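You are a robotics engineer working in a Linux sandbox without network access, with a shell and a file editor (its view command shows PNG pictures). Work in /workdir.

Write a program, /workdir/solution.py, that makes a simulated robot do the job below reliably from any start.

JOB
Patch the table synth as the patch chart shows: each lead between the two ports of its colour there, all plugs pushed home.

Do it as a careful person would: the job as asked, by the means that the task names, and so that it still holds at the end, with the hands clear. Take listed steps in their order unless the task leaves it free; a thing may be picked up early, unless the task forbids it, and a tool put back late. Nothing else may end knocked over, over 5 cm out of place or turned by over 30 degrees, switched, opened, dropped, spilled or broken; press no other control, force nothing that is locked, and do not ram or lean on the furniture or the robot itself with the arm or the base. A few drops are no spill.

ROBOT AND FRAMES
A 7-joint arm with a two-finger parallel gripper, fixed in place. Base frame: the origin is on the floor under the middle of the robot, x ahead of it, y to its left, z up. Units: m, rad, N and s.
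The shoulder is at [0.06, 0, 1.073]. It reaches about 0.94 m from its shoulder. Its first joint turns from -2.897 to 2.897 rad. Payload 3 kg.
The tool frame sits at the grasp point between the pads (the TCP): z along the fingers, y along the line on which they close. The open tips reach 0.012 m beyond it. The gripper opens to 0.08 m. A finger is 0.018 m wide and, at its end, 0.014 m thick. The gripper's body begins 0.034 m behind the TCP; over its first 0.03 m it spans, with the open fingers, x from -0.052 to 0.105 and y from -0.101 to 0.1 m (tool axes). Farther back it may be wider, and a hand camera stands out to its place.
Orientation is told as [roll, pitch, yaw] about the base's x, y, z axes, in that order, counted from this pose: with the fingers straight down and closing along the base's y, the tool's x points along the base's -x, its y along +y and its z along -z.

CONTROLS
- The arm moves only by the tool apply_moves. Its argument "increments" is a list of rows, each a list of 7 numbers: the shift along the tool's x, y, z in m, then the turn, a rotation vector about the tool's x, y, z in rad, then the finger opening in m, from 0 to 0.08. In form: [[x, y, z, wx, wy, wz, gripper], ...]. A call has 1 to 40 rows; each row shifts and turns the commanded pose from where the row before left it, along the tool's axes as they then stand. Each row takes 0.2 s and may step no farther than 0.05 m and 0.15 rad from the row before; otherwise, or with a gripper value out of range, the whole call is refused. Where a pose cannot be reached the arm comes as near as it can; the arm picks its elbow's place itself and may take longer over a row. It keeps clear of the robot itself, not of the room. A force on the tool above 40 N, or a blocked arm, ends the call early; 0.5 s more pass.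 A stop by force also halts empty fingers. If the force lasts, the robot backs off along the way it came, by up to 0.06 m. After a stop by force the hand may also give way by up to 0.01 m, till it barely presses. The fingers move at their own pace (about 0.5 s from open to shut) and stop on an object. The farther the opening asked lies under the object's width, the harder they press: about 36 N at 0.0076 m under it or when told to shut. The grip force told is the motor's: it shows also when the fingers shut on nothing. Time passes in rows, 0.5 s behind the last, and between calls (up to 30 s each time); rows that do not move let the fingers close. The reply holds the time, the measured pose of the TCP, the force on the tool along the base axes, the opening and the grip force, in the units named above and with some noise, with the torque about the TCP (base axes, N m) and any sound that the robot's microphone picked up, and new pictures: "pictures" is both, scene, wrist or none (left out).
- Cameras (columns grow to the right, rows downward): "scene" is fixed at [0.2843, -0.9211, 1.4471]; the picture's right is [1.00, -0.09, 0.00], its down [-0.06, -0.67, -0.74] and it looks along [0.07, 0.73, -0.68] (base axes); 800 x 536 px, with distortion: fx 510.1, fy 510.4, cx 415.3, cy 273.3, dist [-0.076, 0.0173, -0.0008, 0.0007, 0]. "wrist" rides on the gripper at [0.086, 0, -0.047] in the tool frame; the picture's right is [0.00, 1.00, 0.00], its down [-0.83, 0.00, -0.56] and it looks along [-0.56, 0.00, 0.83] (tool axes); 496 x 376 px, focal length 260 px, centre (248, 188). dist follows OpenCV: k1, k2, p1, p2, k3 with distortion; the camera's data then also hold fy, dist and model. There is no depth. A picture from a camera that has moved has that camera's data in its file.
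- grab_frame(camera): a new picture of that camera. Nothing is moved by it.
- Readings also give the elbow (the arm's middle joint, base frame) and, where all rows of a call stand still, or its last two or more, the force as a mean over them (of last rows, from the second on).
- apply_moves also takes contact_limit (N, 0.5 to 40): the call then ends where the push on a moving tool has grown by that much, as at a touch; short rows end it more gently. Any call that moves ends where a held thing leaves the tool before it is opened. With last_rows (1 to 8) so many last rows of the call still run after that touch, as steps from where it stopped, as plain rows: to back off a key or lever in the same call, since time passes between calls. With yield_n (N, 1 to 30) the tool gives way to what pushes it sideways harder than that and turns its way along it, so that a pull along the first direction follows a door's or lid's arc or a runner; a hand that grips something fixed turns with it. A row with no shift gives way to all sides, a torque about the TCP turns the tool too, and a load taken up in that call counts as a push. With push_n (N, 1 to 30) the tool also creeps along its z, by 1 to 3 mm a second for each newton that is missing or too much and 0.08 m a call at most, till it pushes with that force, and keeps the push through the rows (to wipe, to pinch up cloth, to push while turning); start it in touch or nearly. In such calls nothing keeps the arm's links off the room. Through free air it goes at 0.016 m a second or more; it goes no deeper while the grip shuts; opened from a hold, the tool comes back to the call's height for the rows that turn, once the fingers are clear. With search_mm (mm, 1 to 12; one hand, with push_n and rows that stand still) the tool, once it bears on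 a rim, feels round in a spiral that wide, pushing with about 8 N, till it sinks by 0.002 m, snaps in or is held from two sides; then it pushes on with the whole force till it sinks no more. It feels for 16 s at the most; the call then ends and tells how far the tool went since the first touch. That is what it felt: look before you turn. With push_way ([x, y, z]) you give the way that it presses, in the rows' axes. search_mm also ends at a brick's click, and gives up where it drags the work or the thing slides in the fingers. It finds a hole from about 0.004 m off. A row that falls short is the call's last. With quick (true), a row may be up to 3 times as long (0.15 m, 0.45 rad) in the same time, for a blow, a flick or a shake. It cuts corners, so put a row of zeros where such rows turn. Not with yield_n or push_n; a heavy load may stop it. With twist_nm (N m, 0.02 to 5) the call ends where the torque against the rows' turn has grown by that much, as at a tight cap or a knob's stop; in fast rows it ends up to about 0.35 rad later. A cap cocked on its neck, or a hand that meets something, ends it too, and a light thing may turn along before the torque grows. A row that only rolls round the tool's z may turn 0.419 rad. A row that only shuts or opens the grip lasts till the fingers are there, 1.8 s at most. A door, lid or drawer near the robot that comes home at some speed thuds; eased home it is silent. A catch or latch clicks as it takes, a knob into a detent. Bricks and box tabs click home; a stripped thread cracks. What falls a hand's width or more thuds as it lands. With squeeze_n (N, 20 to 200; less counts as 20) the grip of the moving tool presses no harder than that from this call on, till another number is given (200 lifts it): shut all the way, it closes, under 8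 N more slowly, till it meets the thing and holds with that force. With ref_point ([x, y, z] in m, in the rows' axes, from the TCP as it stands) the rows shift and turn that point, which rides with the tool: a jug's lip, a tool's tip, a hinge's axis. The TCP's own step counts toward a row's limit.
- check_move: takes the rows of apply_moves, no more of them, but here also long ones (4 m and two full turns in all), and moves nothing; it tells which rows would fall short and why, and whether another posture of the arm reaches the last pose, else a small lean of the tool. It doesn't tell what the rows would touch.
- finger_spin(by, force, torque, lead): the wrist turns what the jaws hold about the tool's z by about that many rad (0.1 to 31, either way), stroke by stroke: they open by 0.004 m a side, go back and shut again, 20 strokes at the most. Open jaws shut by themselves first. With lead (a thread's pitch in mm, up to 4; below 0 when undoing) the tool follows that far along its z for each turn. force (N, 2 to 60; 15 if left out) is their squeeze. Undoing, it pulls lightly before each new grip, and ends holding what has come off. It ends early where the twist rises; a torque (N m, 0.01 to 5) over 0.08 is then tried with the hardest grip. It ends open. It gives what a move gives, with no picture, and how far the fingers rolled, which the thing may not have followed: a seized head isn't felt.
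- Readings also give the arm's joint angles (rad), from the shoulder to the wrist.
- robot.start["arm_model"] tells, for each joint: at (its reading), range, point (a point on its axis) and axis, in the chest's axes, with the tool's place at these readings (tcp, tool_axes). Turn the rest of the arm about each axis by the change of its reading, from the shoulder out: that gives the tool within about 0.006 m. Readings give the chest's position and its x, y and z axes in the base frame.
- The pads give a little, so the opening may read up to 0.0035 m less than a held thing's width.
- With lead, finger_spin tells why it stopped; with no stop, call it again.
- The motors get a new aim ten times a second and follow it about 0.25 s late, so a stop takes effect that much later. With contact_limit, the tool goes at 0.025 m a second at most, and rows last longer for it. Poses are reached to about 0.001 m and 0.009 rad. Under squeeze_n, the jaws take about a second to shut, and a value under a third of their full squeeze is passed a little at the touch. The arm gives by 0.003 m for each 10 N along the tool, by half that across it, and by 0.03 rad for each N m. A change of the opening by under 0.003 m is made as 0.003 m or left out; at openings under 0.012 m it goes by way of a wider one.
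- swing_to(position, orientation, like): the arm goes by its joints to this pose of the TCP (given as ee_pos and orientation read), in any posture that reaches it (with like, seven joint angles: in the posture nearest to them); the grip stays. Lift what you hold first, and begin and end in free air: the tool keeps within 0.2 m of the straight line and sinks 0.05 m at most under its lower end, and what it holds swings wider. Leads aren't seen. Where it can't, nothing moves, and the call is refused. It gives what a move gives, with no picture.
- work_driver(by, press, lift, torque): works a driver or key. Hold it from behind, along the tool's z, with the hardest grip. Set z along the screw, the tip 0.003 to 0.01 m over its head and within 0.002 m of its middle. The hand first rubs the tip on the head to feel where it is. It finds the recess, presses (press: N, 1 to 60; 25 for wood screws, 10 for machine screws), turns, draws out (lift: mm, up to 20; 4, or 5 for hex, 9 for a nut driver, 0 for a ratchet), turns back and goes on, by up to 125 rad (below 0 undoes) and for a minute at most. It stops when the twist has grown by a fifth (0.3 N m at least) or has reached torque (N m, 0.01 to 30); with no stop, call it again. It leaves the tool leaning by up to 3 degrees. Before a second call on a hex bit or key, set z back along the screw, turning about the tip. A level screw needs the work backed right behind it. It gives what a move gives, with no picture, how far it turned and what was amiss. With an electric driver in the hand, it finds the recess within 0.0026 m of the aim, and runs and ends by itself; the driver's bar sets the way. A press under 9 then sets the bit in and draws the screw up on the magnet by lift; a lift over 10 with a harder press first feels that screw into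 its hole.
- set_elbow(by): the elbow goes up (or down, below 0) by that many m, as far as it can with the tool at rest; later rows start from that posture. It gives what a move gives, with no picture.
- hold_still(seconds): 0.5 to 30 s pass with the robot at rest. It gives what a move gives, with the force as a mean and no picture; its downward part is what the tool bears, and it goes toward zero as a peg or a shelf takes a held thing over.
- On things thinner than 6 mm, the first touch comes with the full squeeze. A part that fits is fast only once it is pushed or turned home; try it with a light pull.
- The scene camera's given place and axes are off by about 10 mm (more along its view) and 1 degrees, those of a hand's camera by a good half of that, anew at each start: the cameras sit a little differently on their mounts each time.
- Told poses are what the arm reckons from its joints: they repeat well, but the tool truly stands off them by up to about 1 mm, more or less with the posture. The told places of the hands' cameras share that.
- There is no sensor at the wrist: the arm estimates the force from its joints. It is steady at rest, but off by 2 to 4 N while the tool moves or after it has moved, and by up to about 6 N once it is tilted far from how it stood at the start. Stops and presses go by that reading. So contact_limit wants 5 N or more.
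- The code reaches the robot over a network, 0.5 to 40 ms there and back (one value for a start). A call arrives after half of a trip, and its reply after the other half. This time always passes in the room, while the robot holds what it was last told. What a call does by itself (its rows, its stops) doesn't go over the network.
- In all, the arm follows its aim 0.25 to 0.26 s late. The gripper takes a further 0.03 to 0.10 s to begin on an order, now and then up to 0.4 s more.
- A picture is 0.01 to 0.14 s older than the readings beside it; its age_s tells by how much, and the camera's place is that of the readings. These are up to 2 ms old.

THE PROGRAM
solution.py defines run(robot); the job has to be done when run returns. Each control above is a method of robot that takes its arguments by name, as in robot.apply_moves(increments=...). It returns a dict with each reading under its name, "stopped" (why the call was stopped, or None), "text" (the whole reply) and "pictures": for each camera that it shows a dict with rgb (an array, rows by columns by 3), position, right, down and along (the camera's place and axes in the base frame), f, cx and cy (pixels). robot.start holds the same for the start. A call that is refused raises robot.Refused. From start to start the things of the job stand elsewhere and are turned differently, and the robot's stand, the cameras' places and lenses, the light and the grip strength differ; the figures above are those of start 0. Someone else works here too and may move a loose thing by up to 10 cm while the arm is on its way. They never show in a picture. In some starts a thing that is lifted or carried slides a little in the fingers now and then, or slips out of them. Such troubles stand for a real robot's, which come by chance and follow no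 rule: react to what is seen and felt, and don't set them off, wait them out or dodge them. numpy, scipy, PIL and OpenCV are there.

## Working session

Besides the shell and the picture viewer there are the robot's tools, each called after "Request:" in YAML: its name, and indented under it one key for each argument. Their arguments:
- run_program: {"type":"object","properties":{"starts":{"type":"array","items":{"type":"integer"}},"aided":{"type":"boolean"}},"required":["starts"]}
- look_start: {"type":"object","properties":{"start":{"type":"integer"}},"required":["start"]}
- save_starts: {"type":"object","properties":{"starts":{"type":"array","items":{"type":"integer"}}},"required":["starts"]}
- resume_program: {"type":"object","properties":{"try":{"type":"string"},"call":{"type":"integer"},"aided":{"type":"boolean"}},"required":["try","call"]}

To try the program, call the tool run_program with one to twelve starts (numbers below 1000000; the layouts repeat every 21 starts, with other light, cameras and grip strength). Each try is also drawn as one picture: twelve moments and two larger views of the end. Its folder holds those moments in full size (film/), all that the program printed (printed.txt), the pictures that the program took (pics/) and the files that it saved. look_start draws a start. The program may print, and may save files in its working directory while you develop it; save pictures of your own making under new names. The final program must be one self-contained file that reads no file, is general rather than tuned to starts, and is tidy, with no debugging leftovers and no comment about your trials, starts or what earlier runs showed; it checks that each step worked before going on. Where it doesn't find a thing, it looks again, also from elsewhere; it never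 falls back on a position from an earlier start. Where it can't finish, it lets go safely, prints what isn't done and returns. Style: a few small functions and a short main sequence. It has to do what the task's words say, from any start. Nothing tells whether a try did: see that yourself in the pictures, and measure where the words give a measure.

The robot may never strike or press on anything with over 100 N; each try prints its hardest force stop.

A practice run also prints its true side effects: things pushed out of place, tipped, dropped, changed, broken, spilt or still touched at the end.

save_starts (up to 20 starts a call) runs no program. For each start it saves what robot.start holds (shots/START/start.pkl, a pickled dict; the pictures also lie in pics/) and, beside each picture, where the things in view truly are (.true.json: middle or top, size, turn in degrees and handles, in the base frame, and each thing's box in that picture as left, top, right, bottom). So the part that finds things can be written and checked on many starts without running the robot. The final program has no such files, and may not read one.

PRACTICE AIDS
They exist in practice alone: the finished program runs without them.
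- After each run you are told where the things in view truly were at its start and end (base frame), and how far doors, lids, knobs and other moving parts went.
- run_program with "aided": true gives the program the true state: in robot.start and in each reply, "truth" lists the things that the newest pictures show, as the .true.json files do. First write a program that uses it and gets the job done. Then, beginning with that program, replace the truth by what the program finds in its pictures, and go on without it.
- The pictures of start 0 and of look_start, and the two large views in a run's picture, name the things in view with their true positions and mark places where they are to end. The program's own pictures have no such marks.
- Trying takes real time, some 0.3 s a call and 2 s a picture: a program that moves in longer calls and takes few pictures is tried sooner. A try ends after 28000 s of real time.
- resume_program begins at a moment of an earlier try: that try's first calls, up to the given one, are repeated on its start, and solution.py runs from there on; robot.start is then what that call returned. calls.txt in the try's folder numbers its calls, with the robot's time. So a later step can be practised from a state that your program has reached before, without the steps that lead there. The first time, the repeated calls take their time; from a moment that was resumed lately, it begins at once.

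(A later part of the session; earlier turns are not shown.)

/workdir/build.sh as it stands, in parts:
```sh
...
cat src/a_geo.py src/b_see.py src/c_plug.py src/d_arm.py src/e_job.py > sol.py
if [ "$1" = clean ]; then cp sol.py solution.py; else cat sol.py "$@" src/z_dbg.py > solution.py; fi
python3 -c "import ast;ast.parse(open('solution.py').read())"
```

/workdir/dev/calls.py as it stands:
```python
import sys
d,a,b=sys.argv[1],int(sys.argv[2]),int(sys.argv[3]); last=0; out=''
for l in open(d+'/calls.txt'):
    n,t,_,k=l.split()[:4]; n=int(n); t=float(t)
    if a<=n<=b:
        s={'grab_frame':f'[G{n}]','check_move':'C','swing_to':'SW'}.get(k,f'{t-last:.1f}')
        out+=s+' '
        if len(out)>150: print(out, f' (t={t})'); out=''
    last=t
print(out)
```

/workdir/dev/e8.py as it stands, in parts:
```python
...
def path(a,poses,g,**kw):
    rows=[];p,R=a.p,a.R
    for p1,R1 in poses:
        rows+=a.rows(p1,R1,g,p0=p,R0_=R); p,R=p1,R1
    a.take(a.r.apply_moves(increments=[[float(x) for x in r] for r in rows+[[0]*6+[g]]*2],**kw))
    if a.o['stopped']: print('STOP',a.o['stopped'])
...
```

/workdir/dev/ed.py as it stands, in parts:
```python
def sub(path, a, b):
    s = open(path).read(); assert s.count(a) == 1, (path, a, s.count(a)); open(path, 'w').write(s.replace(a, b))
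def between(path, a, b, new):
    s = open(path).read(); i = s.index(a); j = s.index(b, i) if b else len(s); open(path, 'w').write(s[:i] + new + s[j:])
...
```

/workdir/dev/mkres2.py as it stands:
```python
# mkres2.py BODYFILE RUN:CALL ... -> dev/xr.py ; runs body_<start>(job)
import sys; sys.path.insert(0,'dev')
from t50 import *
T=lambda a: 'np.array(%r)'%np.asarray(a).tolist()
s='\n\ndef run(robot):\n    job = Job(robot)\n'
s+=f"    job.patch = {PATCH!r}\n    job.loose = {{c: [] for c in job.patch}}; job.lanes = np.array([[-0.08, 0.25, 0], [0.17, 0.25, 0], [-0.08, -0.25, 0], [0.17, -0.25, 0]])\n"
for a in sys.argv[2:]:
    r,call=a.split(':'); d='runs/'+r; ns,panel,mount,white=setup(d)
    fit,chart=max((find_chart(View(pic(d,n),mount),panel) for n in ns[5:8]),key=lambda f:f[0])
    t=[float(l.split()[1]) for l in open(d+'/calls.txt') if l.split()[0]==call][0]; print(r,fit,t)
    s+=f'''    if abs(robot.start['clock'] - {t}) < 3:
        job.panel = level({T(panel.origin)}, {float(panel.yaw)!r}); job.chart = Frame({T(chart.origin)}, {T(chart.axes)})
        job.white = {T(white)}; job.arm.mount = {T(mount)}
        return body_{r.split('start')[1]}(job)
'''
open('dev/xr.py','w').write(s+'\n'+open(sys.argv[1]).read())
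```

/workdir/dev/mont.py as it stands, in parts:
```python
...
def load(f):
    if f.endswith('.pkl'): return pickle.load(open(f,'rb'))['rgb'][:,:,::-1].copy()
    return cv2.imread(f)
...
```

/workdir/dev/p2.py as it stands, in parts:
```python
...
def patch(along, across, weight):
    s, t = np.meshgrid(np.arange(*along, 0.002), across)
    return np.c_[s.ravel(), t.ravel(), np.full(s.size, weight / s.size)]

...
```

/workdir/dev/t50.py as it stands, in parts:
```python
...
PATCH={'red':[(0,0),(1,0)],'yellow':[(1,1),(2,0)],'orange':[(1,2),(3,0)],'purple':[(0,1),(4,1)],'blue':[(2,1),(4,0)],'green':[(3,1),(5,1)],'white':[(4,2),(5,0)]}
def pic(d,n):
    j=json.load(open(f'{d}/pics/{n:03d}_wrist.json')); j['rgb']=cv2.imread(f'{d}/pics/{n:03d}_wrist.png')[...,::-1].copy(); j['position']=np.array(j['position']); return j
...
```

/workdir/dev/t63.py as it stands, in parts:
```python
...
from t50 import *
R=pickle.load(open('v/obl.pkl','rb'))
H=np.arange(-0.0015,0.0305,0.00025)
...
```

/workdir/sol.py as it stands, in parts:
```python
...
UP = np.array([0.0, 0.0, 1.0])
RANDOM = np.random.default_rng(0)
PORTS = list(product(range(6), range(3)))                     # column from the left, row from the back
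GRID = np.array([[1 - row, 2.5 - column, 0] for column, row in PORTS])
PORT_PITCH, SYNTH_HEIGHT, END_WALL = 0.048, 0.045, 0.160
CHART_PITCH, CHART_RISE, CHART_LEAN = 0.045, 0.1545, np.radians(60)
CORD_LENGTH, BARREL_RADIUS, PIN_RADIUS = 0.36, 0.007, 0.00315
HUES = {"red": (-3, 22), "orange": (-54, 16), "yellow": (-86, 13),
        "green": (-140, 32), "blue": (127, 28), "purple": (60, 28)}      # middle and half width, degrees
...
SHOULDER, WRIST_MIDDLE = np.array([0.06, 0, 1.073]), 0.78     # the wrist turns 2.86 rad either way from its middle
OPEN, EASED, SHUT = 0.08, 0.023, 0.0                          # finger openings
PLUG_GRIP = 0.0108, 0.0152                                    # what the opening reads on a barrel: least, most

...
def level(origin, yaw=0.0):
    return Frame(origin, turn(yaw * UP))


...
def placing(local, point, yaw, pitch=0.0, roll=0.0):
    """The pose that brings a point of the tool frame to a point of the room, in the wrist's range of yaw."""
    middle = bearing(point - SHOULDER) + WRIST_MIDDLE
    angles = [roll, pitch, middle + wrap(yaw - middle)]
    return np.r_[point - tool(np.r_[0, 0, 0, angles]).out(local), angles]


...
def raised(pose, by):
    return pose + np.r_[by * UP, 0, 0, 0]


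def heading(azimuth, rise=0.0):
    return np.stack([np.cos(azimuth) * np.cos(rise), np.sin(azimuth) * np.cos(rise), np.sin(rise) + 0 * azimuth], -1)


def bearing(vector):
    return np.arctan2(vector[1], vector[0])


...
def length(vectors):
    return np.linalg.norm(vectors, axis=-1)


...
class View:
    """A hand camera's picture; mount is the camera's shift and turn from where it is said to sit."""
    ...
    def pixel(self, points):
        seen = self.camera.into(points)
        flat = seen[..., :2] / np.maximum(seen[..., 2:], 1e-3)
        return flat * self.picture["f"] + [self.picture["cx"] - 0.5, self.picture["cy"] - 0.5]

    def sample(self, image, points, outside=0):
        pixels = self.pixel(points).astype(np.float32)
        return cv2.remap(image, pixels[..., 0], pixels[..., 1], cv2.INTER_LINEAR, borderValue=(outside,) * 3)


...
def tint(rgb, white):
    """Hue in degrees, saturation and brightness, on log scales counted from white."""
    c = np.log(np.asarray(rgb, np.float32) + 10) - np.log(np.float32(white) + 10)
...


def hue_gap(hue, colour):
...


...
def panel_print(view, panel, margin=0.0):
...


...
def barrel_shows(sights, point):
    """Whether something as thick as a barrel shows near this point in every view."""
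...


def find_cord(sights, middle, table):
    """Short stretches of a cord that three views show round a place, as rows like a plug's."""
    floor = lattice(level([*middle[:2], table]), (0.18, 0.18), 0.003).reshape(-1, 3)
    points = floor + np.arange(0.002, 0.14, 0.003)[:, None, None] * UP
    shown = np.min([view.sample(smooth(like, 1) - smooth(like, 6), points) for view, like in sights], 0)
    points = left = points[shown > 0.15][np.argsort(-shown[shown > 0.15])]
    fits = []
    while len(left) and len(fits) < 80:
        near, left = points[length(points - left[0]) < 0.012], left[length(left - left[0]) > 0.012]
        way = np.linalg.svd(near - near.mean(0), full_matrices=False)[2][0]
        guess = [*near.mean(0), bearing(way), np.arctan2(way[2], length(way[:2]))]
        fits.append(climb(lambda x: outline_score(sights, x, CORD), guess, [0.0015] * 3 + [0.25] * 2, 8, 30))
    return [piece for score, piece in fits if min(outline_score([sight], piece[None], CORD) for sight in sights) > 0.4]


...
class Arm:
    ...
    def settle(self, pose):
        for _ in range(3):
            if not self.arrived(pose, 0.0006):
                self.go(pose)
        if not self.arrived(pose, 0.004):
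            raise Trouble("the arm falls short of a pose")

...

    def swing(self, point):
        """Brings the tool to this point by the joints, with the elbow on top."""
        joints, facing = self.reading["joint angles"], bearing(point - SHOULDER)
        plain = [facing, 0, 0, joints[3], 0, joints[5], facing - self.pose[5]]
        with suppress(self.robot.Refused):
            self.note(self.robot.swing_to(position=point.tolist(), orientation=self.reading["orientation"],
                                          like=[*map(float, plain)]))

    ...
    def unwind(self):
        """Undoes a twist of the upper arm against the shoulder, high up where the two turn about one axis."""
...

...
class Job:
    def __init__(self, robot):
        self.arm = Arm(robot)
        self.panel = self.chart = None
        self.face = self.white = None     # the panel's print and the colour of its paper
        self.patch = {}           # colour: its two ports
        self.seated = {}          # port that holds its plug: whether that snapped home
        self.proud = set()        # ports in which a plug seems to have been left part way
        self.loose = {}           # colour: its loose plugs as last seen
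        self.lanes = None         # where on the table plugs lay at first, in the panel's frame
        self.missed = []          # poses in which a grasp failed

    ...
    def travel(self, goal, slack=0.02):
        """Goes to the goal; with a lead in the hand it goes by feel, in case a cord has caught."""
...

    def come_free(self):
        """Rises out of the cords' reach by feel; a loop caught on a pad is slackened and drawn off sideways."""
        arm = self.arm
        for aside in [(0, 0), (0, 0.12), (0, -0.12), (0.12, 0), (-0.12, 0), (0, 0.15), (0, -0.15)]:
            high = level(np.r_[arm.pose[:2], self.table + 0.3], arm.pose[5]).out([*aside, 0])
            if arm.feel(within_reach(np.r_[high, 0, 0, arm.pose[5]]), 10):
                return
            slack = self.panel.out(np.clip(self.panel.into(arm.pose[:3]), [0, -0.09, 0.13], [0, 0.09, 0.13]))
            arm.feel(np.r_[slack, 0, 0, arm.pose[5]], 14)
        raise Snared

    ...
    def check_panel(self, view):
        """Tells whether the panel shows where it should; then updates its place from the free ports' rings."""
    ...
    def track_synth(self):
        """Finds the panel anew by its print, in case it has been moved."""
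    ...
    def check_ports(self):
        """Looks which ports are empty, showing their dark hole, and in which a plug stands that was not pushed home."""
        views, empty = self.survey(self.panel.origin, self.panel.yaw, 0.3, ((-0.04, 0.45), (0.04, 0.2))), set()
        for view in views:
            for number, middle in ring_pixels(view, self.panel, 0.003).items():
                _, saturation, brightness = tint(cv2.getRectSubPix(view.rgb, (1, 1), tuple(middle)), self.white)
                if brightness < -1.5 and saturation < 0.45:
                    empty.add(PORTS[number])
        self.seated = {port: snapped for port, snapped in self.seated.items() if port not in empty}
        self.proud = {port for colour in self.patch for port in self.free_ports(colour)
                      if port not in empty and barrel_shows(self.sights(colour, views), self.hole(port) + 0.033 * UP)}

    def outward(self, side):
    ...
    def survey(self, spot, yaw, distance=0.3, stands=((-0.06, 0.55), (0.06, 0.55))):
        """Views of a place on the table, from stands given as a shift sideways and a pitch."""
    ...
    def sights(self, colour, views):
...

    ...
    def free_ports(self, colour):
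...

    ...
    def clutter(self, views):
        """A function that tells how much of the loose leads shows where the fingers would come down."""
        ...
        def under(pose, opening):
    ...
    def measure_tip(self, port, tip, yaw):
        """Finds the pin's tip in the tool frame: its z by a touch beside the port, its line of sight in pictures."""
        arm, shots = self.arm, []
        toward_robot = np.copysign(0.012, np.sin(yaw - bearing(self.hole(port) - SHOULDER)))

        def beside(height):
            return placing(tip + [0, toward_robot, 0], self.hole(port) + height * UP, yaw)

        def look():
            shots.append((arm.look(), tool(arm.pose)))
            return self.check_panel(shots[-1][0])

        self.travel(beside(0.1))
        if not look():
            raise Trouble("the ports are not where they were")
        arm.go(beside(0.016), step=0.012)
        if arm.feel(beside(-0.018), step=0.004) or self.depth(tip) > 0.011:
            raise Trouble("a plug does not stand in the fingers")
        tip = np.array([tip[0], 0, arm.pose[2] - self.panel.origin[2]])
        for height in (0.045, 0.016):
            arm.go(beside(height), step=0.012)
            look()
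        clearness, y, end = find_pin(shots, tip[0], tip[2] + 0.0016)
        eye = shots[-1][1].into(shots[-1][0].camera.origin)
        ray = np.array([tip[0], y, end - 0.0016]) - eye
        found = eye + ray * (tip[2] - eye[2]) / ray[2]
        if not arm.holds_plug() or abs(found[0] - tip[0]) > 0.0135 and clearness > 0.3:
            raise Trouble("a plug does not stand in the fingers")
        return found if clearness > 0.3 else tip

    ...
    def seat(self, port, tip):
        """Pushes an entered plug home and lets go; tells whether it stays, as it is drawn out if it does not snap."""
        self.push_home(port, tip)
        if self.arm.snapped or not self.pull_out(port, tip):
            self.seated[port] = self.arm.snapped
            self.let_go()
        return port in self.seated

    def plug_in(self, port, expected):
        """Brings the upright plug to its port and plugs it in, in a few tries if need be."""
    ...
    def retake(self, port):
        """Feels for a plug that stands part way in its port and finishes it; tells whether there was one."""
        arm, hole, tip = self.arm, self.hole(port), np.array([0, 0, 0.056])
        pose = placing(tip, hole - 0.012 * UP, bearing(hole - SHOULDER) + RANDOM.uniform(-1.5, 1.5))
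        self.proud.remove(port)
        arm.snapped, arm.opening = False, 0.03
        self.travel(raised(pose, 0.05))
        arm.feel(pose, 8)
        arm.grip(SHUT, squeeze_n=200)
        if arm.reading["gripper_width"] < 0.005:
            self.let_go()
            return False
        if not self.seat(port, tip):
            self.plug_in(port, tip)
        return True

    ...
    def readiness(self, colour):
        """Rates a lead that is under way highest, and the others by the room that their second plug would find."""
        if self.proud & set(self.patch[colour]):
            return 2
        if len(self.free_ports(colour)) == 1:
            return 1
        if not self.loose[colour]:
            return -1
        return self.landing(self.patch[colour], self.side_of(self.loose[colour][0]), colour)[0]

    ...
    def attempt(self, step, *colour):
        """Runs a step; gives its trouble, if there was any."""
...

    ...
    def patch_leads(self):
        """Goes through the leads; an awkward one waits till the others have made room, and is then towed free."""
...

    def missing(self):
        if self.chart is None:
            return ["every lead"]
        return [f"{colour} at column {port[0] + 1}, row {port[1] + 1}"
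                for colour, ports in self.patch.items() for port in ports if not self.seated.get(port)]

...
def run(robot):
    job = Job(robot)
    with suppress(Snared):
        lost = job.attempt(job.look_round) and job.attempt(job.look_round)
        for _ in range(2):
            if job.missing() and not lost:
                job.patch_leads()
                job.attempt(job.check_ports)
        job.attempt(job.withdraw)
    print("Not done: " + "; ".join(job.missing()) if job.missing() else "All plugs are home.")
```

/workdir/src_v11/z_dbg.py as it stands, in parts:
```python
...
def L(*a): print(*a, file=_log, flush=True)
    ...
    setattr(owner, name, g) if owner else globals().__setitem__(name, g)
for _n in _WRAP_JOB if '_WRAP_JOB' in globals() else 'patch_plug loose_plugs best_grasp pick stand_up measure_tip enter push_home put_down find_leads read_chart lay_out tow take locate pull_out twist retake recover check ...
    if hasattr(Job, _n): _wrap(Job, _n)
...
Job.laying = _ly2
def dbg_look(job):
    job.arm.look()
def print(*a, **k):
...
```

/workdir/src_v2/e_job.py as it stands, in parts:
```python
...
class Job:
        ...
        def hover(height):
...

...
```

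```bash
cd /workdir; grep -v -e '  pic ' -e 'truth in' runs/050_start860/log.txt | grep -e ZZ -e snap -e pop -e click | cut -c1-200
```

```text
   5 {'push_n': 29.0, 'yield_n': 3} [0.402, 0.2577, 0.8024] [0.002, -0.092, 1.255] F [-2.1, -1.2, 21.9] 0.0139 snap None
ZZ home [(0.781, [0.744, 0.818])] 0.8024 [0.3, 1.0, 14.9] True
ZZ rest [(0.781, [0.744, 0.818])] 0.8025 [2.7, 1.6, 2.0] True
ZZ pulled 0.001 [(0.781, [0.744, 0.818])] 0.8025 [4.1, -2.7, -1.0] False
ZZ   pressed 6 [(0.781, [0.744, 0.818])] 0.8024 [0.8, -0.8, 4.7] False
ZZ   pressed 12 [(0.781, [0.744, 0.818])] 0.8023 [1.3, -2.8, 10.2] False
ZZ   pressed 18 [(0.781, [0.744, 0.818])] 0.8022 [-1.1, -3.8, 17.5] False
ZZ   pressed 24 [(0.781, [0.744, 0.818])] 0.8016 [-1.9, -2.9, 23.1] False
ZZ rest [(0.781, [0.744, 0.818])] 0.8017 [1.3, 0.6, 3.1] False
ZZ pulled 0.002 [(0.782, [0.745, 0.819])] 0.8028 [0.0, 0.0, 0.6] False
ZZ   pressed 6 [(0.782, [0.745, 0.819])] 0.8027 [-0.8, 1.5, 5.3] False
ZZ   pressed 12 [(0.781, [0.744, 0.818])] 0.8017 [1.0, -1.0, 10.8] False
ZZ   pressed 18 [(0.781, [0.744, 0.818])] 0.8015 [-0.7, -1.8, 16.3] False
ZZ   pressed 24 [(0.781, [0.744, 0.818])] 0.8011 [-1.9, -1.3, 24.3] False
ZZ rest [(0.781, [0.744, 0.818])] 0.8012 [0.9, 3.1, 3.3] False
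ZZ pulled 0.003 [(0.783, [0.746, 0.82])] 0.8035 [2.9, 0.7, 3.0] False
ZZ   pressed 6 [(0.783, [0.746, 0.82])] 0.8035 [1.0, 2.0, 8.8] False
ZZ   pressed 12 [(0.782, [0.745, 0.82])] 0.8027 [0.7, 0.8, 9.4] False
ZZ   pressed 18 [(0.781, [0.744, 0.818])] 0.8012 [-0.2, -0.2, 17.7] False
ZZ   pressed 24 [(0.781, [0.744, 0.818])] 0.801 [-1.0, -3.1, 26.3] False
ZZ rest [(0.781, [0.744, 0.818])] 0.8011 [2.5, 1.2, 3.0] False
ZZ pulled 0.004 [(0.784, [0.747, 0.821])] 0.8046 [2.0, -0.8, -0.1] False
ZZ   pressed 6 [(0.784, [0.747, 0.821])] 0.8045 [0.2, 0.1, 5.7] False
ZZ   pressed 12 [(0.781, [0.744, 0.818])] 0.8014 [-0.2, 0.5, 8.3] False
ZZ   pressed 18 [(0.781, [0.744, 0.818])] 0.801 [-0.8, -2.9, 19.0] False
ZZ   pressed 24 [(0.781, [0.744, 0.818])] 0.801 [-1.4, -1.3, 24.4] False
ZZ rest [(0.781, [0.744, 0.818])] 0.8011 [-0.5, 2.0, 3.2] False
ZZ pulled 0.005 [(0.784, [0.747, 0.821])] 0.8046 [2.1, 2.3, 0.2] False
ZZ   pressed 6 [(0.784, [0.747, 0.821])] 0.8045 [1.1, 3.6, 5.3] False
ZZ   pressed 12 [(0.781, [0.744, 0.818])] 0.8014 [0.3, 1.3, 10.6] False
ZZ   pressed 18 [(0.781, [0.744, 0.818])] 0.8012 [0.0, -0.1, 17.5] False
ZZ   pressed 24 [(0.781, [0.744, 0.818])] 0.8012 [-1.6, -1.3, 23.7] False
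ZZ rest [(0.781, [0.744, 0.818])] 0.8014 [1.5, 2.3, 2.3] False
ZZ pulled 0.007 [(0.788, [0.751, 0.825])] 0.8084 [2.3, 1.6, -0.7] False
ZZ   pressed 6 [(0.788, [0.751, 0.825])] 0.8083 [0.7, 1.2, 5.2] False
ZZ   pressed 12 [(0.784, [0.747, 0.821])] 0.8044 [1.1, 1.8, 9.3] False
ZZ   pressed 18 [(0.781, [0.744, 0.818])] 0.8012 [-2.4, -0.3, 20.4] False
ZZ   pressed 24 [(0.781, [0.744, 0.818])] 0.8011 [1.3, -0.3, 22.1] False
```

```bash
cd /workdir && python3 dev/calls.py runs/044_start853 410 580; python3 dev/port.py 044_start853 0 1 410; cat dev/port.py
```

```text
11.9 3.6 0.9 4.4 1.7 1.6 18.3 3.2 2.7 4.8 3.0 [G421] 2.5 1.5 1.6 [G425] 1.5 [G427] 3.3 0.9 1.9 1.6 1.5 1.6 2.3 1.6 1.5 1.0 2.1 1.4 7.5 6.7 [G442] 2.0 [G444]   (t=1113.9)
C 2.4 [G447] 1.2 [G449] C 0.9 3.8 3.0 1.0 2.1 1.8 15.2 3.7 1.0 0.9 1.0 4.3 1.8 1.5 7.0 [G466] 2.5 1.7 1.5 [G470] 1.6 [G472] 3.4 0.9 2.1 1.5 1.6 0.9 2.2   (t=1189.4)
1.5 7.6 3.4 [G483] 1.9 [G485] C 3.9 [G488] 1.2 [G490] C 0.9 3.8 2.8 0.9 1.0 1.9 1.8 16.3 3.8 0.9 1.0 4.3 1.8 1.5 18.4 2.6 2.7 4.8 3.1 [G511] 2.5 1.6 1.5   (t=1292.1)
[G515] 1.5 [G517] 3.4 0.9 1.0 0.9 2.2 1.5 1.6 0.9 2.0 1.6 7.3 6.4 [G530] 2.0 [G532] C 2.3 [G535] 1.1 [G537] C 1.4 3.8 2.8 0.9 2.4 1.7 15.3 1.6 3.5 4.4   (t=1370.6)
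1.7 1.6 14.1 [G552] 2.3 2.5 7.6 3.6 2.9 2.2 6.0 1.9 0.9 1.0 1.2 1.1 1.8 8.5 3.2 4.9 [G569] 2.5 [G571] 1.8 [G573] 4.4 [G575] 2.6 [G577] 7.0 [G579] 2.0 
# port.py RUN col row [from] : close-ups of one port through a clean run
import sys; sys.path.insert(0,'dev')
from t50 import *
d='runs/'+sys.argv[1]; ns,panel,mount,white=setup(d); lo=int(sys.argv[4]) if len(sys.argv)>4 else 0
h=panel.out(GRID[PORTS.index((int(sys.argv[2]),int(sys.argv[3])))]*PORT_PITCH)
ims=[]
for n in ns:
    if n<lo: continue
    v=View(pic(d,n),mount); r=length(v.camera.origin-h); p=v.pixel(h+0.015*UP)
    if r<0.3 and 20<p[0]<476 and 20<p[1]<290:
        s=int(0.07*260/r); im=cv2.resize(cv2.getRectSubPix(v.rgb,(s,s),tuple(p)),(200,200),interpolation=cv2.INTER_CUBIC)[...,::-1].copy()
        for z in (0,0.034):
            q=(v.pixel(h+z*UP)-p)*200/s+100; cv2.circle(im,tuple(int(round(a)) for a in q),2,(255,0,255),-1)
        cv2.putText(im,str(n),(5,20),0,0.6,(255,0,255),2); ims.append(im)
ims=ims[:36]
while len(ims)%9: ims.append(ims[0]*0)
cv2.imwrite('v/a.png',np.vstack([np.hstack(ims[i:i+9]) for i in range(0,len(ims),9)]))
```

View /workdir/v/a.png

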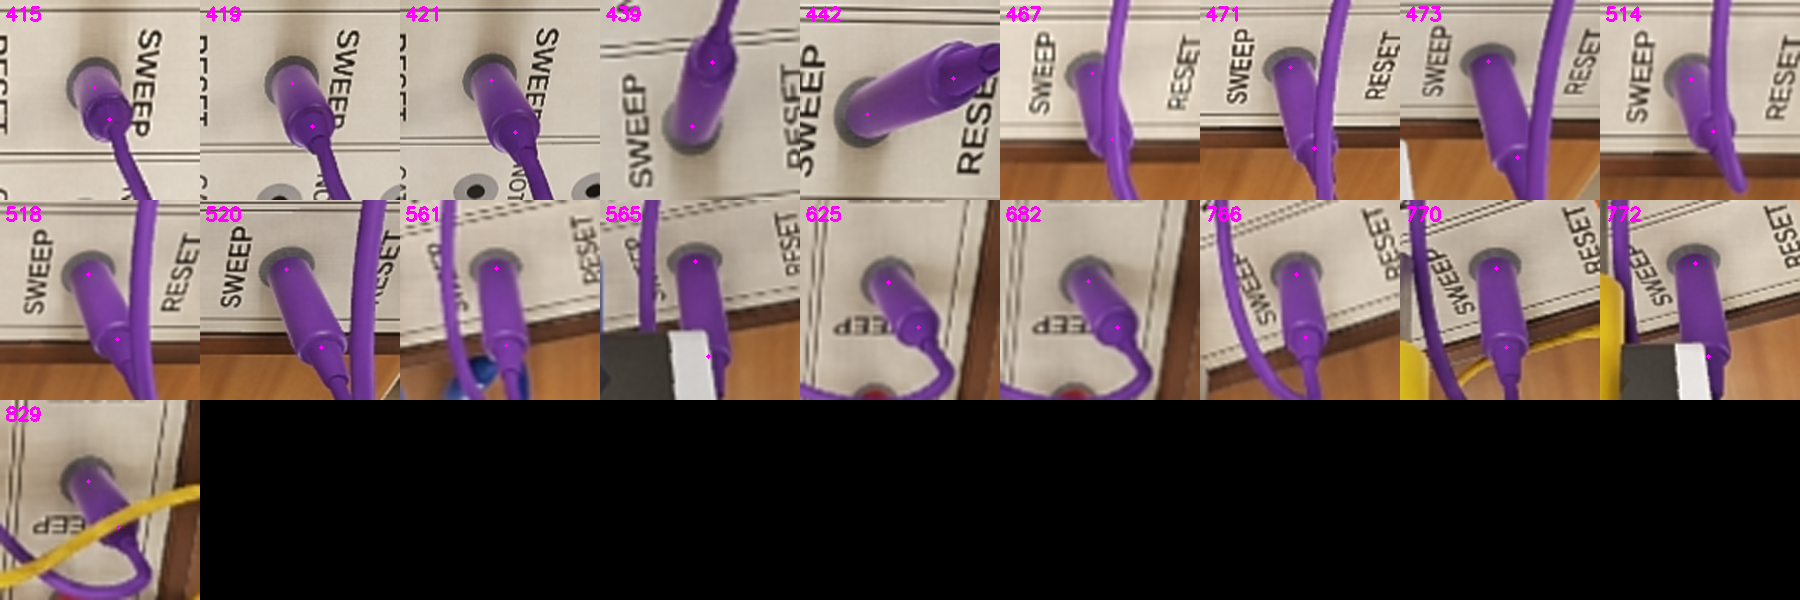

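```bash
cd /workdir && cat > dev/t64.py <<'E'
import sys; sys.path.insert(0,'dev')
from t50 import *
R=pickle.load(open('v/obl.pkl','rb'))
H=np.arange(-0.005,0.03,0.00025)
def foot(view,c,white,hole):
    ray=view.camera.origin-hole
    face=hole+0.006*heading(bearing(ray)+np.linspace(-0.5,0.5,5))+H[:,None,None]*UP
    sh=view.sample(view.rgb,face).mean(1)
    hue,s,b=tint(sh,white)
    own=(s<0.3)&(b>-0.55) if c=='white' else (s>0.45)&(hue_gap(hue,c)<1.1*HUES[c][1])
    own&=H>=0
    if not own.any(): return None
    h0=H[own.argmax()]
    st=(sh/white).mean(1) if c=='white' else np.ptp(sh/white,axis=1)
    g=np.maximum(np.gradient(st),0)**2*(abs(H-h0+0.0005)<0.003)
    return h0,g@H/g.sum(),own[-30:].mean()
res={c:[] for c in PATCH}; per={}
for d,mount,white,out in R:
    for n,p,pan in out[-6:]:
        v=View(p,mount)
        for c in PATCH:
            for port in PATCH[c]:
                hole=level(*pan).out(GRID[PORTS.index(port)]*PORT_PITCH)
                ray=v.camera.origin-hole; t=length(ray[:2])/ray[2]
                px=v.pixel(hole)
                if t<0.55 or not(20<px[0]<476 and 20<px[1]<280): continue
                f=foot(v,c,white,hole)
                if not f or f[2]<0.6 or f[0]>0.0045: continue
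                res[c].append((f[1]*1000,t)); per.setdefault((d[-3:],c,port),[]).append(round(f[1]*1000,1))
for c in res:
    a=np.array(res[c]); print(c,len(a),np.nanpercentile(a[:,0],[0,10,25,50,75,90,100]),np.nanmedian(a[a[:,1]<0.7,0]).round(2),np.nanmedian(a[a[:,1]>0.9,0]).round(2))
for k,v in per.items():
    if max(v)>1.0: print(k,[float(x) for x in v])
E
python3 dev/t64.py 2>&1 | tail -70
```

```text
/workdir/dev/t64.py:16: RuntimeWarning: invalid value encountered in scalar divide
  return h0,g@H/g.sum(),own[-30:].mean()
numpy/lib/_nanfunctions_impl.py:1214: RuntimeWarning: Mean of empty slice
  return np.nanmean(a, axis, out=out, keepdims=keepdims)
red 94 [-1.25 -0.3  -0.09  0.14  0.37  0.76  3.19] -0.15 0.49
yellow 18 [-0.58 -0.55 -0.28  0.03  0.37  0.64  3.14] 0.54 nan
orange 75 [-2.32 -0.14  0.18  0.51  1.08  1.7   2.34] 0.49 0.73
purple 123 [-1.08 -0.4  -0.2   0.05  0.45  0.96  2.15] -0.1 0.5
blue 54 [-0.65 -0.4  -0.21  0.12  0.4   0.95  2.75] 0.02 0.41
green 23 [-0.79 -0.29  0.09  0.36  0.76  1.63  2.21] 0.15 0.9
white 118 [-1.45 -0.91 -0.57 -0.2   0.27  0.75  2.54] -0.63 0.13
('421', 'purple', (4, 1)) [0.6, 1.2, 0.7]
('425', 'blue', (4, 0)) [1.6]
('425', 'orange', (1, 2)) [1.9, 2.3]
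('426', 'white', (4, 2)) [-1.1, 1.3]
('429', 'red', (0, 0)) [0.3, 1.9]
('431', 'purple', (4, 1)) [1.5, 1.6, 1.2]
('431', 'red', (1, 0)) [3.2]
('433', 'orange', (3, 0)) [0.5, -0.0, 1.9]
('433', 'purple', (4, 1)) [1.6, -0.6]
('433', 'green', (5, 1)) [2.2]
('436', 'orange', (3, 0)) [1.7, 1.4, 1.5]
('436', 'purple', (4, 1)) [1.4, 0.9, 0.6]
('436', 'orange', (1, 2)) [1.8]
('437', 'orange', (1, 2)) [1.5, 0.0]
('630', 'purple', (0, 1)) [2.2]
('633', 'orange', (3, 0)) [1.4, 0.9]
('635', 'blue', (4, 0)) [1.2]
('636', 'orange', (3, 0)) [1.8, 2.1]
('636', 'blue', (2, 1)) [1.6]
('636', 'blue', (4, 0)) [0.8, 1.3, 0.3]
('636', 'orange', (1, 2)) [1.1]
('639', 'orange', (1, 2)) [1.4, 0.9]
('640', 'red', (0, 0)) [1.8, -1.2, 1.8]
('640', 'orange', (1, 2)) [0.2, 1.1]
('642', 'white', (4, 2)) [1.1, 0.7]
('642', 'white', (5, 0)) [1.2, -0.7]
('643', 'orange', (1, 2)) [1.1, 0.2, 0.5, 1.0]
('644', 'white', (4, 2)) [1.4, 1.1]
('644', 'green', (5, 1)) [1.2]
('644', 'white', (5, 0)) [-0.3, 1.5]
('648', 'red', (0, 0)) [1.1, 0.8]
('648', 'orange', (3, 0)) [1.7]
('649', 'orange', (1, 2)) [1.2]
('649', 'orange', (3, 0)) [1.1]
('841', 'blue', (4, 0)) [0.3, 2.7]
('841', 'orange', (3, 0)) [1.4]
('844', 'orange', (3, 0)) [1.9]
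('845', 'green', (3, 1)) [1.7]
('846', 'red', (1, 0)) [2.0]
('848', 'white', (4, 2)) [2.5, 0.8, -0.2]
('848', 'orange', (3, 0)) [1.3]
('851', 'white', (5, 0)) [-0.6, 1.8]
('853', 'purple', (0, 1)) [1.6, 1.2, 1.8, 1.4]
('855', 'yellow', (2, 0)) [3.1]
('860', 'green', (5, 1)) [1.9]
```

```bash
cd /workdir && python3 - <<'E'
import sys; sys.path.insert(0,'dev')
from ed import *
sub(c,'''def find_cord(sights''','''def foot_heights(views, white, colour, hole):
    """How high over its port a plug's barrel begins in each slanted view; a cord in front makes it seem higher."""
    heights = np.arange(-0.005, 0.03, 0.00025)
    for view in views:
        ray = view.camera.origin - hole
        front = hole + FOOT_RADIUS * heading(bearing(ray) + np.linspace(-0.5, 0.5, 5)) + heights[:, None, None] * UP
        shades = view.sample(view.rgb, front).mean(1)
        hue, saturation, brightness = tint(shades, white)
        if colour == "white":
            strength, barrel = (shades / white).mean(1), (saturation < 0.3) & (brightness > -0.55)
        else:
            strength, barrel = np.ptp(shades / white, axis=1), saturation > 0.45
            barrel &= hue_gap(hue, colour) < 1.1 * HUES[colour][1]
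        lowest = min(heights[barrel & (heights >= 0)], default=1)
        edge = np.maximum(np.gradient(strength), 0) ** 2 * (abs(heights - lowest + 0.0005) < 0.003)
        if length(ray[:2]) > 0.5 * ray[2] and edge.any():
            yield edge @ heights / edge.sum()


def find_cord(sights''')
sub(g,"CORD_LENGTH, BARREL_RADIUS, PIN_RADIUS = 0.36, 0.007, 0.00315","CORD_LENGTH, BARREL_RADIUS, FOOT_RADIUS, PIN_RADIUS = 0.36, 0.007, 0.006, 0.00315")
sub(d,'''    def swing(self, point):
        """Brings the tool to this point by the joints, with the elbow on top."""
        joints, facing = self.reading["joint angles"], bearing(point - SHOULDER)
        plain = [facing, 0, 0, joints[3], 0, joints[5], facing - self.pose[5]]
''','''    def swing(self, point, left=0.0):
        """Brings the tool to this point by the joints, with the elbow on top or turned to the left."""
        joints, facing = self.reading["joint angles"], bearing(point - SHOULDER)
        plain = [facing, 0, 0, joints[3], 0, joints[5], facing - self.pose[5]]
        posture = plain + left * np.array([-0.7, -0.8, 1, 0, 0.7, 0, -0.3])
''')
sub(d,"like=[*map(float, plain)]))","like=posture.tolist()))")
sub(e,'''        self.seated = {}          # port that holds its plug: whether that snapped home
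        self.proud = set()        # ports in which a plug seems to have been left part way
''','''        self.seated = set()       # ports that hold their plug
        self.proud = {}           # port in which a plug seems to stand part way: how far out
''')
sub(e,'''    def come_free(self):''','''    def hover(self, pose):
        """Goes to a pose high over a port. Close to the robot the elbow has to give way, and has room on its left."""
        self.travel(pose)
        if length((pose[:3] - SHOULDER)[:2]) < 0.312 and self.arm.reading["joint angles"][2] < 0.3:
            self.arm.swing(pose[:3], 0.7)

    def come_free(self):''')
sub(e,"        self.travel(beside(0.1))\n","        self.hover(beside(0.1))\n")
sub(e,'''        self.seated = {port: snapped for port, snapped in self.seated.items() if port not in empty}
        self.proud = {port for colour in self.patch for port in self.free_ports(colour)
                      if port not in empty and barrel_shows(self.sights(colour, views), self.hole(port) + 0.033 * UP)}
''','''        self.seated -= empty
        self.proud = {port: self.proud.get(port, FAR_OUT) for colour in self.patch for port in self.free_ports(colour)
                      if port not in empty and barrel_shows(self.sights(colour, views), self.hole(port) + 0.033 * UP)}

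    def check_seats(self):
        """Looks from all round whether each barrel stands on the panel, as a tug on its cord can draw a plug up."""
        gaps = {port: [] for port in self.seated}
        for yaw in self.panel.yaw + np.linspace(-1.4, 2.8, 7):
            view, = self.survey(self.panel.origin + 0.036 * heading(yaw), yaw, 0.34, [(0, -0.15)])
            self.check_panel(view)
            for colour, ports in self.patch.items():
                for port in self.seated.intersection(ports):
                    gaps[port] += foot_heights([view], self.white, colour, self.hole(port))
        self.proud |= {port: min(*seen, FAR_OUT) for port, seen in gaps.items() if min(seen, default=0) > HOME}
        self.seated -= set(self.proud)
''')
sub(g,"PLUG_GRIP = 0.0108","HOME, FAR_OUT = 0.0018, 0.016                                 # under a barrel: the most if home, and half way in\nPLUG_GRIP = 0.0108")
sub(e,"            self.seated[port] = self.arm.snapped\n","            self.seated.add(port)\n")
sub(e,'''        pose = placing(tip, hole - 0.012 * UP, bearing(hole - SHOULDER) + RANDOM.uniform(-1.5, 1.5))
        self.proud.remove(port)
        arm.snapped, arm.opening = False, 0.03
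        self.travel(raised(pose, 0.05))
''','''        point, under = hole + (self.proud.pop(port) - 0.028) * UP, self.clutter(self.survey(hole, self.panel.yaw))
        poses = [placing(tip, point, yaw) for yaw in bearing(hole - SHOULDER) + RANDOM.uniform(-1.5, 1.5, 8)]
        pose = min(poses, key=lambda pose: sum(under(raised(pose, by), 0.03) for by in np.arange(0, 0.07, 0.005)))
        arm.snapped, arm.opening = False, 0.03
        self.hover(raised(pose, 0.13))
        arm.settle(raised(pose, 0.05))
''')
sub(e,"if self.proud & set(self.patch[colour]):","if self.proud.keys() & self.patch[colour]:")
sub(e,'''for colour, ports in self.patch.items() for port in ports if not self.seated.get(port)]''','''for colour in self.patch for port in self.free_ports(colour)]''')
sub(e,'''    def missing(self):''','''    def inspect(self):
        self.track_synth()
        self.check_ports()
        self.check_seats()

    def missing(self):''')
sub(e,'''        for _ in range(2):
            if job.missing() and not lost:
                job.patch_leads()
                job.attempt(job.check_ports)''','''        for _ in range(3):
            if job.missing() and not lost:
                job.patch_leads()
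                job.attempt(job.inspect)''')
# single-view form
between(c,'def foot_heights(','def find_cord(','''def foot_height(view, white, colour, hole):
    """How high over its port a plug's barrel begins, if the view is slanted enough; a cord in front adds to it."""
    heights, ray = np.arange(-0.005, 0.03, 0.00025), view.camera.origin - hole
    front = hole + FOOT_RADIUS * heading(bearing(ray) + np.linspace(-0.5, 0.5, 5)) + heights[:, None, None] * UP
    shades = view.sample(view.rgb, front).mean(1)
    hue, saturation, brightness = tint(shades, white)
    if colour == "white":
        strength, barrel = (shades / white).mean(1), (saturation < 0.3) & (brightness > -0.55)
    else:
        strength, barrel = np.ptp(shades / white, axis=1), saturation > 0.45
        barrel &= hue_gap(hue, colour) < 1.1 * HUES[colour][1]
    lowest = min(heights[barrel & (heights >= 0)], default=1)
    edge = np.maximum(np.gradient(strength), 0) ** 2 * (abs(heights - lowest + 0.0005) < 0.003)
    return edge @ heights / edge.sum() if edge.any() and length(ray[:2]) > 0.5 * ray[2] else np.inf


''')
sub(e,"gaps = {port: [] for port in self.seated}","gaps = dict.fromkeys(self.seated, np.inf)")
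sub(e,"gaps[port] += foot_heights([view], self.white, colour, self.hole(port))","gaps[port] = min(gaps[port], foot_height(view, self.white, colour, self.hole(port)))")
sub(e,"{port: min(*seen, FAR_OUT) for port, seen in gaps.items() if min(seen, default=0) > HOME}","{port: min(gap, FAR_OUT) for port, gap in gaps.items() if HOME < gap < np.inf}")
sub('src/z_dbg.py',"def dbg_look(job):","""_fh = foot_height
def foot_height(view, white, colour, hole):
    r = _fh(view, white, colour, hole); L('   foot', colour, hole[:2].round(2), round(r * 1000, 1)); return r
def dbg_look(job):""")
sub('src/z_dbg.py',"check_ports find_synth","check_ports check_seats find_synth")
sub('dev/mkres2.py',"job.white = {T(white)};","job.face = np.float32({panel_print(View(pic(d,ns[3]),mount),panel).astype(float).round(2).tolist()}); job.white = {T(white)};")
E
grep -n "def foot_height" -A18 src/c_plug.py | tail -6; grep -n "self.seated" src/e_job.py | cut -c1-150
cat > dev/body.txt <<'E'
def body_860(job):
    arm = job.arm; arm.opening = SHUT
    job.seated = {(4, 2), (5, 0), (0, 1), (4, 1)}
    job.seat((4, 0), np.array([0, 0, 0.056]))
    job.inspect(); L('PROUD', job.proud, job.seated)
    for port in list(job.proud): job.retake(port)
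    job.inspect(); L('PROUD', job.proud, job.seated)
def body_855(job):
    arm = job.arm; arm.opening = SHUT
    job.seated = {(0, 0), (1, 0), (2, 1), (4, 0)}
    job.plug_in((1, 2), np.array([-0.0059, 0, 0.06]))
    job.inspect(); L('PROUD', job.proud, job.seated)
    job.seated.discard((1, 2)); job.proud[1, 2] = 0.002; arm.unwind(); job.retake((1, 2)); L('PROUD', job.proud, job.seated)
E
python3 dev/mkres2.py dev/body.txt 044_start860:272 044_start855:233 && ./build.sh dev/xr.py; awk 'length>120' sol.py
```

```text
97-    return edge @ heights / edge.sum() if edge.any() and length(ray[:2]) > 0.5 * ray[2] else np.inf
98-
99-
100-def find_cord(sights, middle, table):
101-    """Short stretches of a cord that three views show round a place, as rows like a plug's."""
102-    floor = lattice(level([*middle[:2], table]), (0.18, 0.18), 0.003).reshape(-1, 3)
9:        self.seated = set()       # ports that hold their plug
29:        boxes += [(level(self.hole(port)), [-0.007, -0.007, 0], [0.007, 0.007, 0.047]) for port in self.seated]
120:        free = [number for number, port in enumerate(PORTS) if port not in self.seated]
149:        self.seated -= empty
155:        gaps = dict.fromkeys(self.seated, np.inf)
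160:                for port in self.seated.intersection(ports):
163:        self.seated -= set(self.proud)
185:        gaps = {port: length(point - self.hole(port) - 0.017 * UP) for port in self.seated}
205:        return [port for port in self.patch[colour] if port not in self.seated]
447:            self.seated.add(port)
449:        return port in self.seated
532:            ports = [port for port in self.patch[colour] if port in self.seated] or [(1, 1) if side > 0 else (4, 1)]
537:            slack = min(TETHER, CORD_LENGTH + 0.04 - hang) if port in self.seated else 1
552:        holes = [self.hole(port) for port in self.patch[colour] if port in self.seated]
044_start860 0.7624781485508991 674.6
044_start855 0.7844095441340297 592.5
```

Request:
resume_program:
  try: "044_start860"
  call: 272
  aided: true

```text
start 860: the program ran to its end; ended at 846 s after 98 calls; force stops 1, the hardest at 40 N; side effects: none; picture: runs/051_start860/film.png
truly, at the start (base frame, m): red lead middle [0.116, 0.622, 0.733]; red plug middle [0.192, 0.526, 0.737], turned 62.0 degrees; red plug middle [0.216, 0.552, 0.737], turned 61.0 degrees; yellow lead middle [0.511, -0.05, 0.733]; yellow plug middle [0.448, 0.055, 0.737], turned 23.0 degrees; yellow plug middle [0.481, 0.069, 0.737], turned 23.0 degrees; orange lead middle [0.021, 0.516, 0.733]; orange plug middle [0.087, 0.413, 0.737], turned -149.0 degrees; orange plug middle [0.115, 0.437, 0.737], turned -173.0 degrees; purple lead middle [0.742, 0.185, 0.733]; purple plug middle [0.621, 0.207, 0.737], turned -117.0 degrees; purple plug middle [0.632, 0.241, 0.737], turned 121.0 degrees; blue lead middle [0.154, 0.675, 0.733]; blue plug middle [0.242, 0.59, 0.737], turned 71.0 degrees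; blue plug middle [0.263, 0.619, 0.737], turned -139.0 degrees; green lead middle [0.086, 0.558, 0.733]
truly, at the end (base frame, m): red lead middle [0.116, 0.622, 0.733]; red plug middle [0.192, 0.526, 0.737], turned 62.0 degrees; red plug middle [0.216, 0.552, 0.737], turned 62.0 degrees; yellow lead middle [0.511, -0.05, 0.733]; yellow plug middle [0.448, 0.055, 0.737], turned 23.0 degrees; yellow plug middle [0.481, 0.069, 0.737], turned 23.0 degrees; orange lead middle [0.021, 0.516, 0.733]; orange plug middle [0.087, 0.413, 0.737], turned -149.0 degrees; orange plug middle [0.115, 0.437, 0.737], turned -173.0 degrees; purple lead middle [0.358, 0.342, 0.816]; purple plug middle [0.361, 0.238, 0.781], turned -39.0 degrees; purple plug middle [0.273, 0.409, 0.781], turned -64.0 degrees; blue lead middle [0.475, 0.241, 0.801]; blue plug middle [0.404, 0.26, 0.781], turned 136.0 degrees; blue plug middle [0.535, 0.107, 0.738], turned 33.0 degrees; green lead middle [0.086, 0.558, 0.733]
```

Request:
resume_program:
  try: "044_start855"
  call: 233
  aided: true

```text
start 855: the program ran to its end; ended at 738 s after 81 calls; force stops 8, the hardest at 84 N; side effects: none; picture: runs/052_start855/film.png
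truly, at the start (base frame, m): red lead middle [0.47, 0.236, 0.733]; red plug middle [0.464, 0.114, 0.737], turned 21.0 degrees; red plug middle [0.499, 0.117, 0.737], turned 19.0 degrees; yellow lead middle [0.316, -0.537, 0.733]; yellow plug middle [0.327, -0.415, 0.737], turned 159.0 degrees; yellow plug middle [0.361, -0.423, 0.737], turned 36.0 degrees; orange lead middle [0.31, 0.24, 0.733]; orange plug middle [0.303, 0.118, 0.737], turned 174.0 degrees; orange plug middle [0.339, 0.121, 0.737], turned 150.0 degrees; purple lead middle [0.483, -0.482, 0.734]; purple plug middle [0.518, -0.365, 0.737], turned 155.0 degrees; purple plug middle [0.552, -0.38, 0.737], turned 155.0 degrees; blue lead middle [0.555, 0.234, 0.733]; blue plug middle [0.537, 0.112, 0.737], turned 12.0 degrees; blue plug middle [0.573, 0.112, 0.737], turned 170.0 degrees; green lead middle [0.405, 0.234, 0.733]
truly, at the end (base frame, m): red lead middle [0.395, 0.005, 0.806]; red plug middle [0.441, -0.055, 0.781], turned -88.0 degrees; red plug middle [0.45, -0.008, 0.781], turned -56.0 degrees; yellow lead middle [0.316, -0.537, 0.733]; yellow plug middle [0.327, -0.415, 0.737], turned 159.0 degrees; yellow plug middle [0.361, -0.423, 0.737], turned 36.0 degrees; orange lead middle [0.445, 0.033, 0.801]; orange plug middle [0.493, 0.184, 0.737], turned -13.0 degrees; orange plug middle [0.346, -0.037, 0.783], turned -122.0 degrees; purple lead middle [0.483, -0.482, 0.734]; purple plug middle [0.518, -0.365, 0.737], turned 155.0 degrees; purple plug middle [0.552, -0.38, 0.737], turned 155.0 degrees; blue lead middle [0.449, -0.131, 0.813]; blue plug middle [0.413, -0.196, 0.781], turned -93.0 degrees; blue plug middle [0.384, -0.093, 0.781], turned -136.0 degrees; green lead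 middle [0.405, 0.234, 0.733]
```

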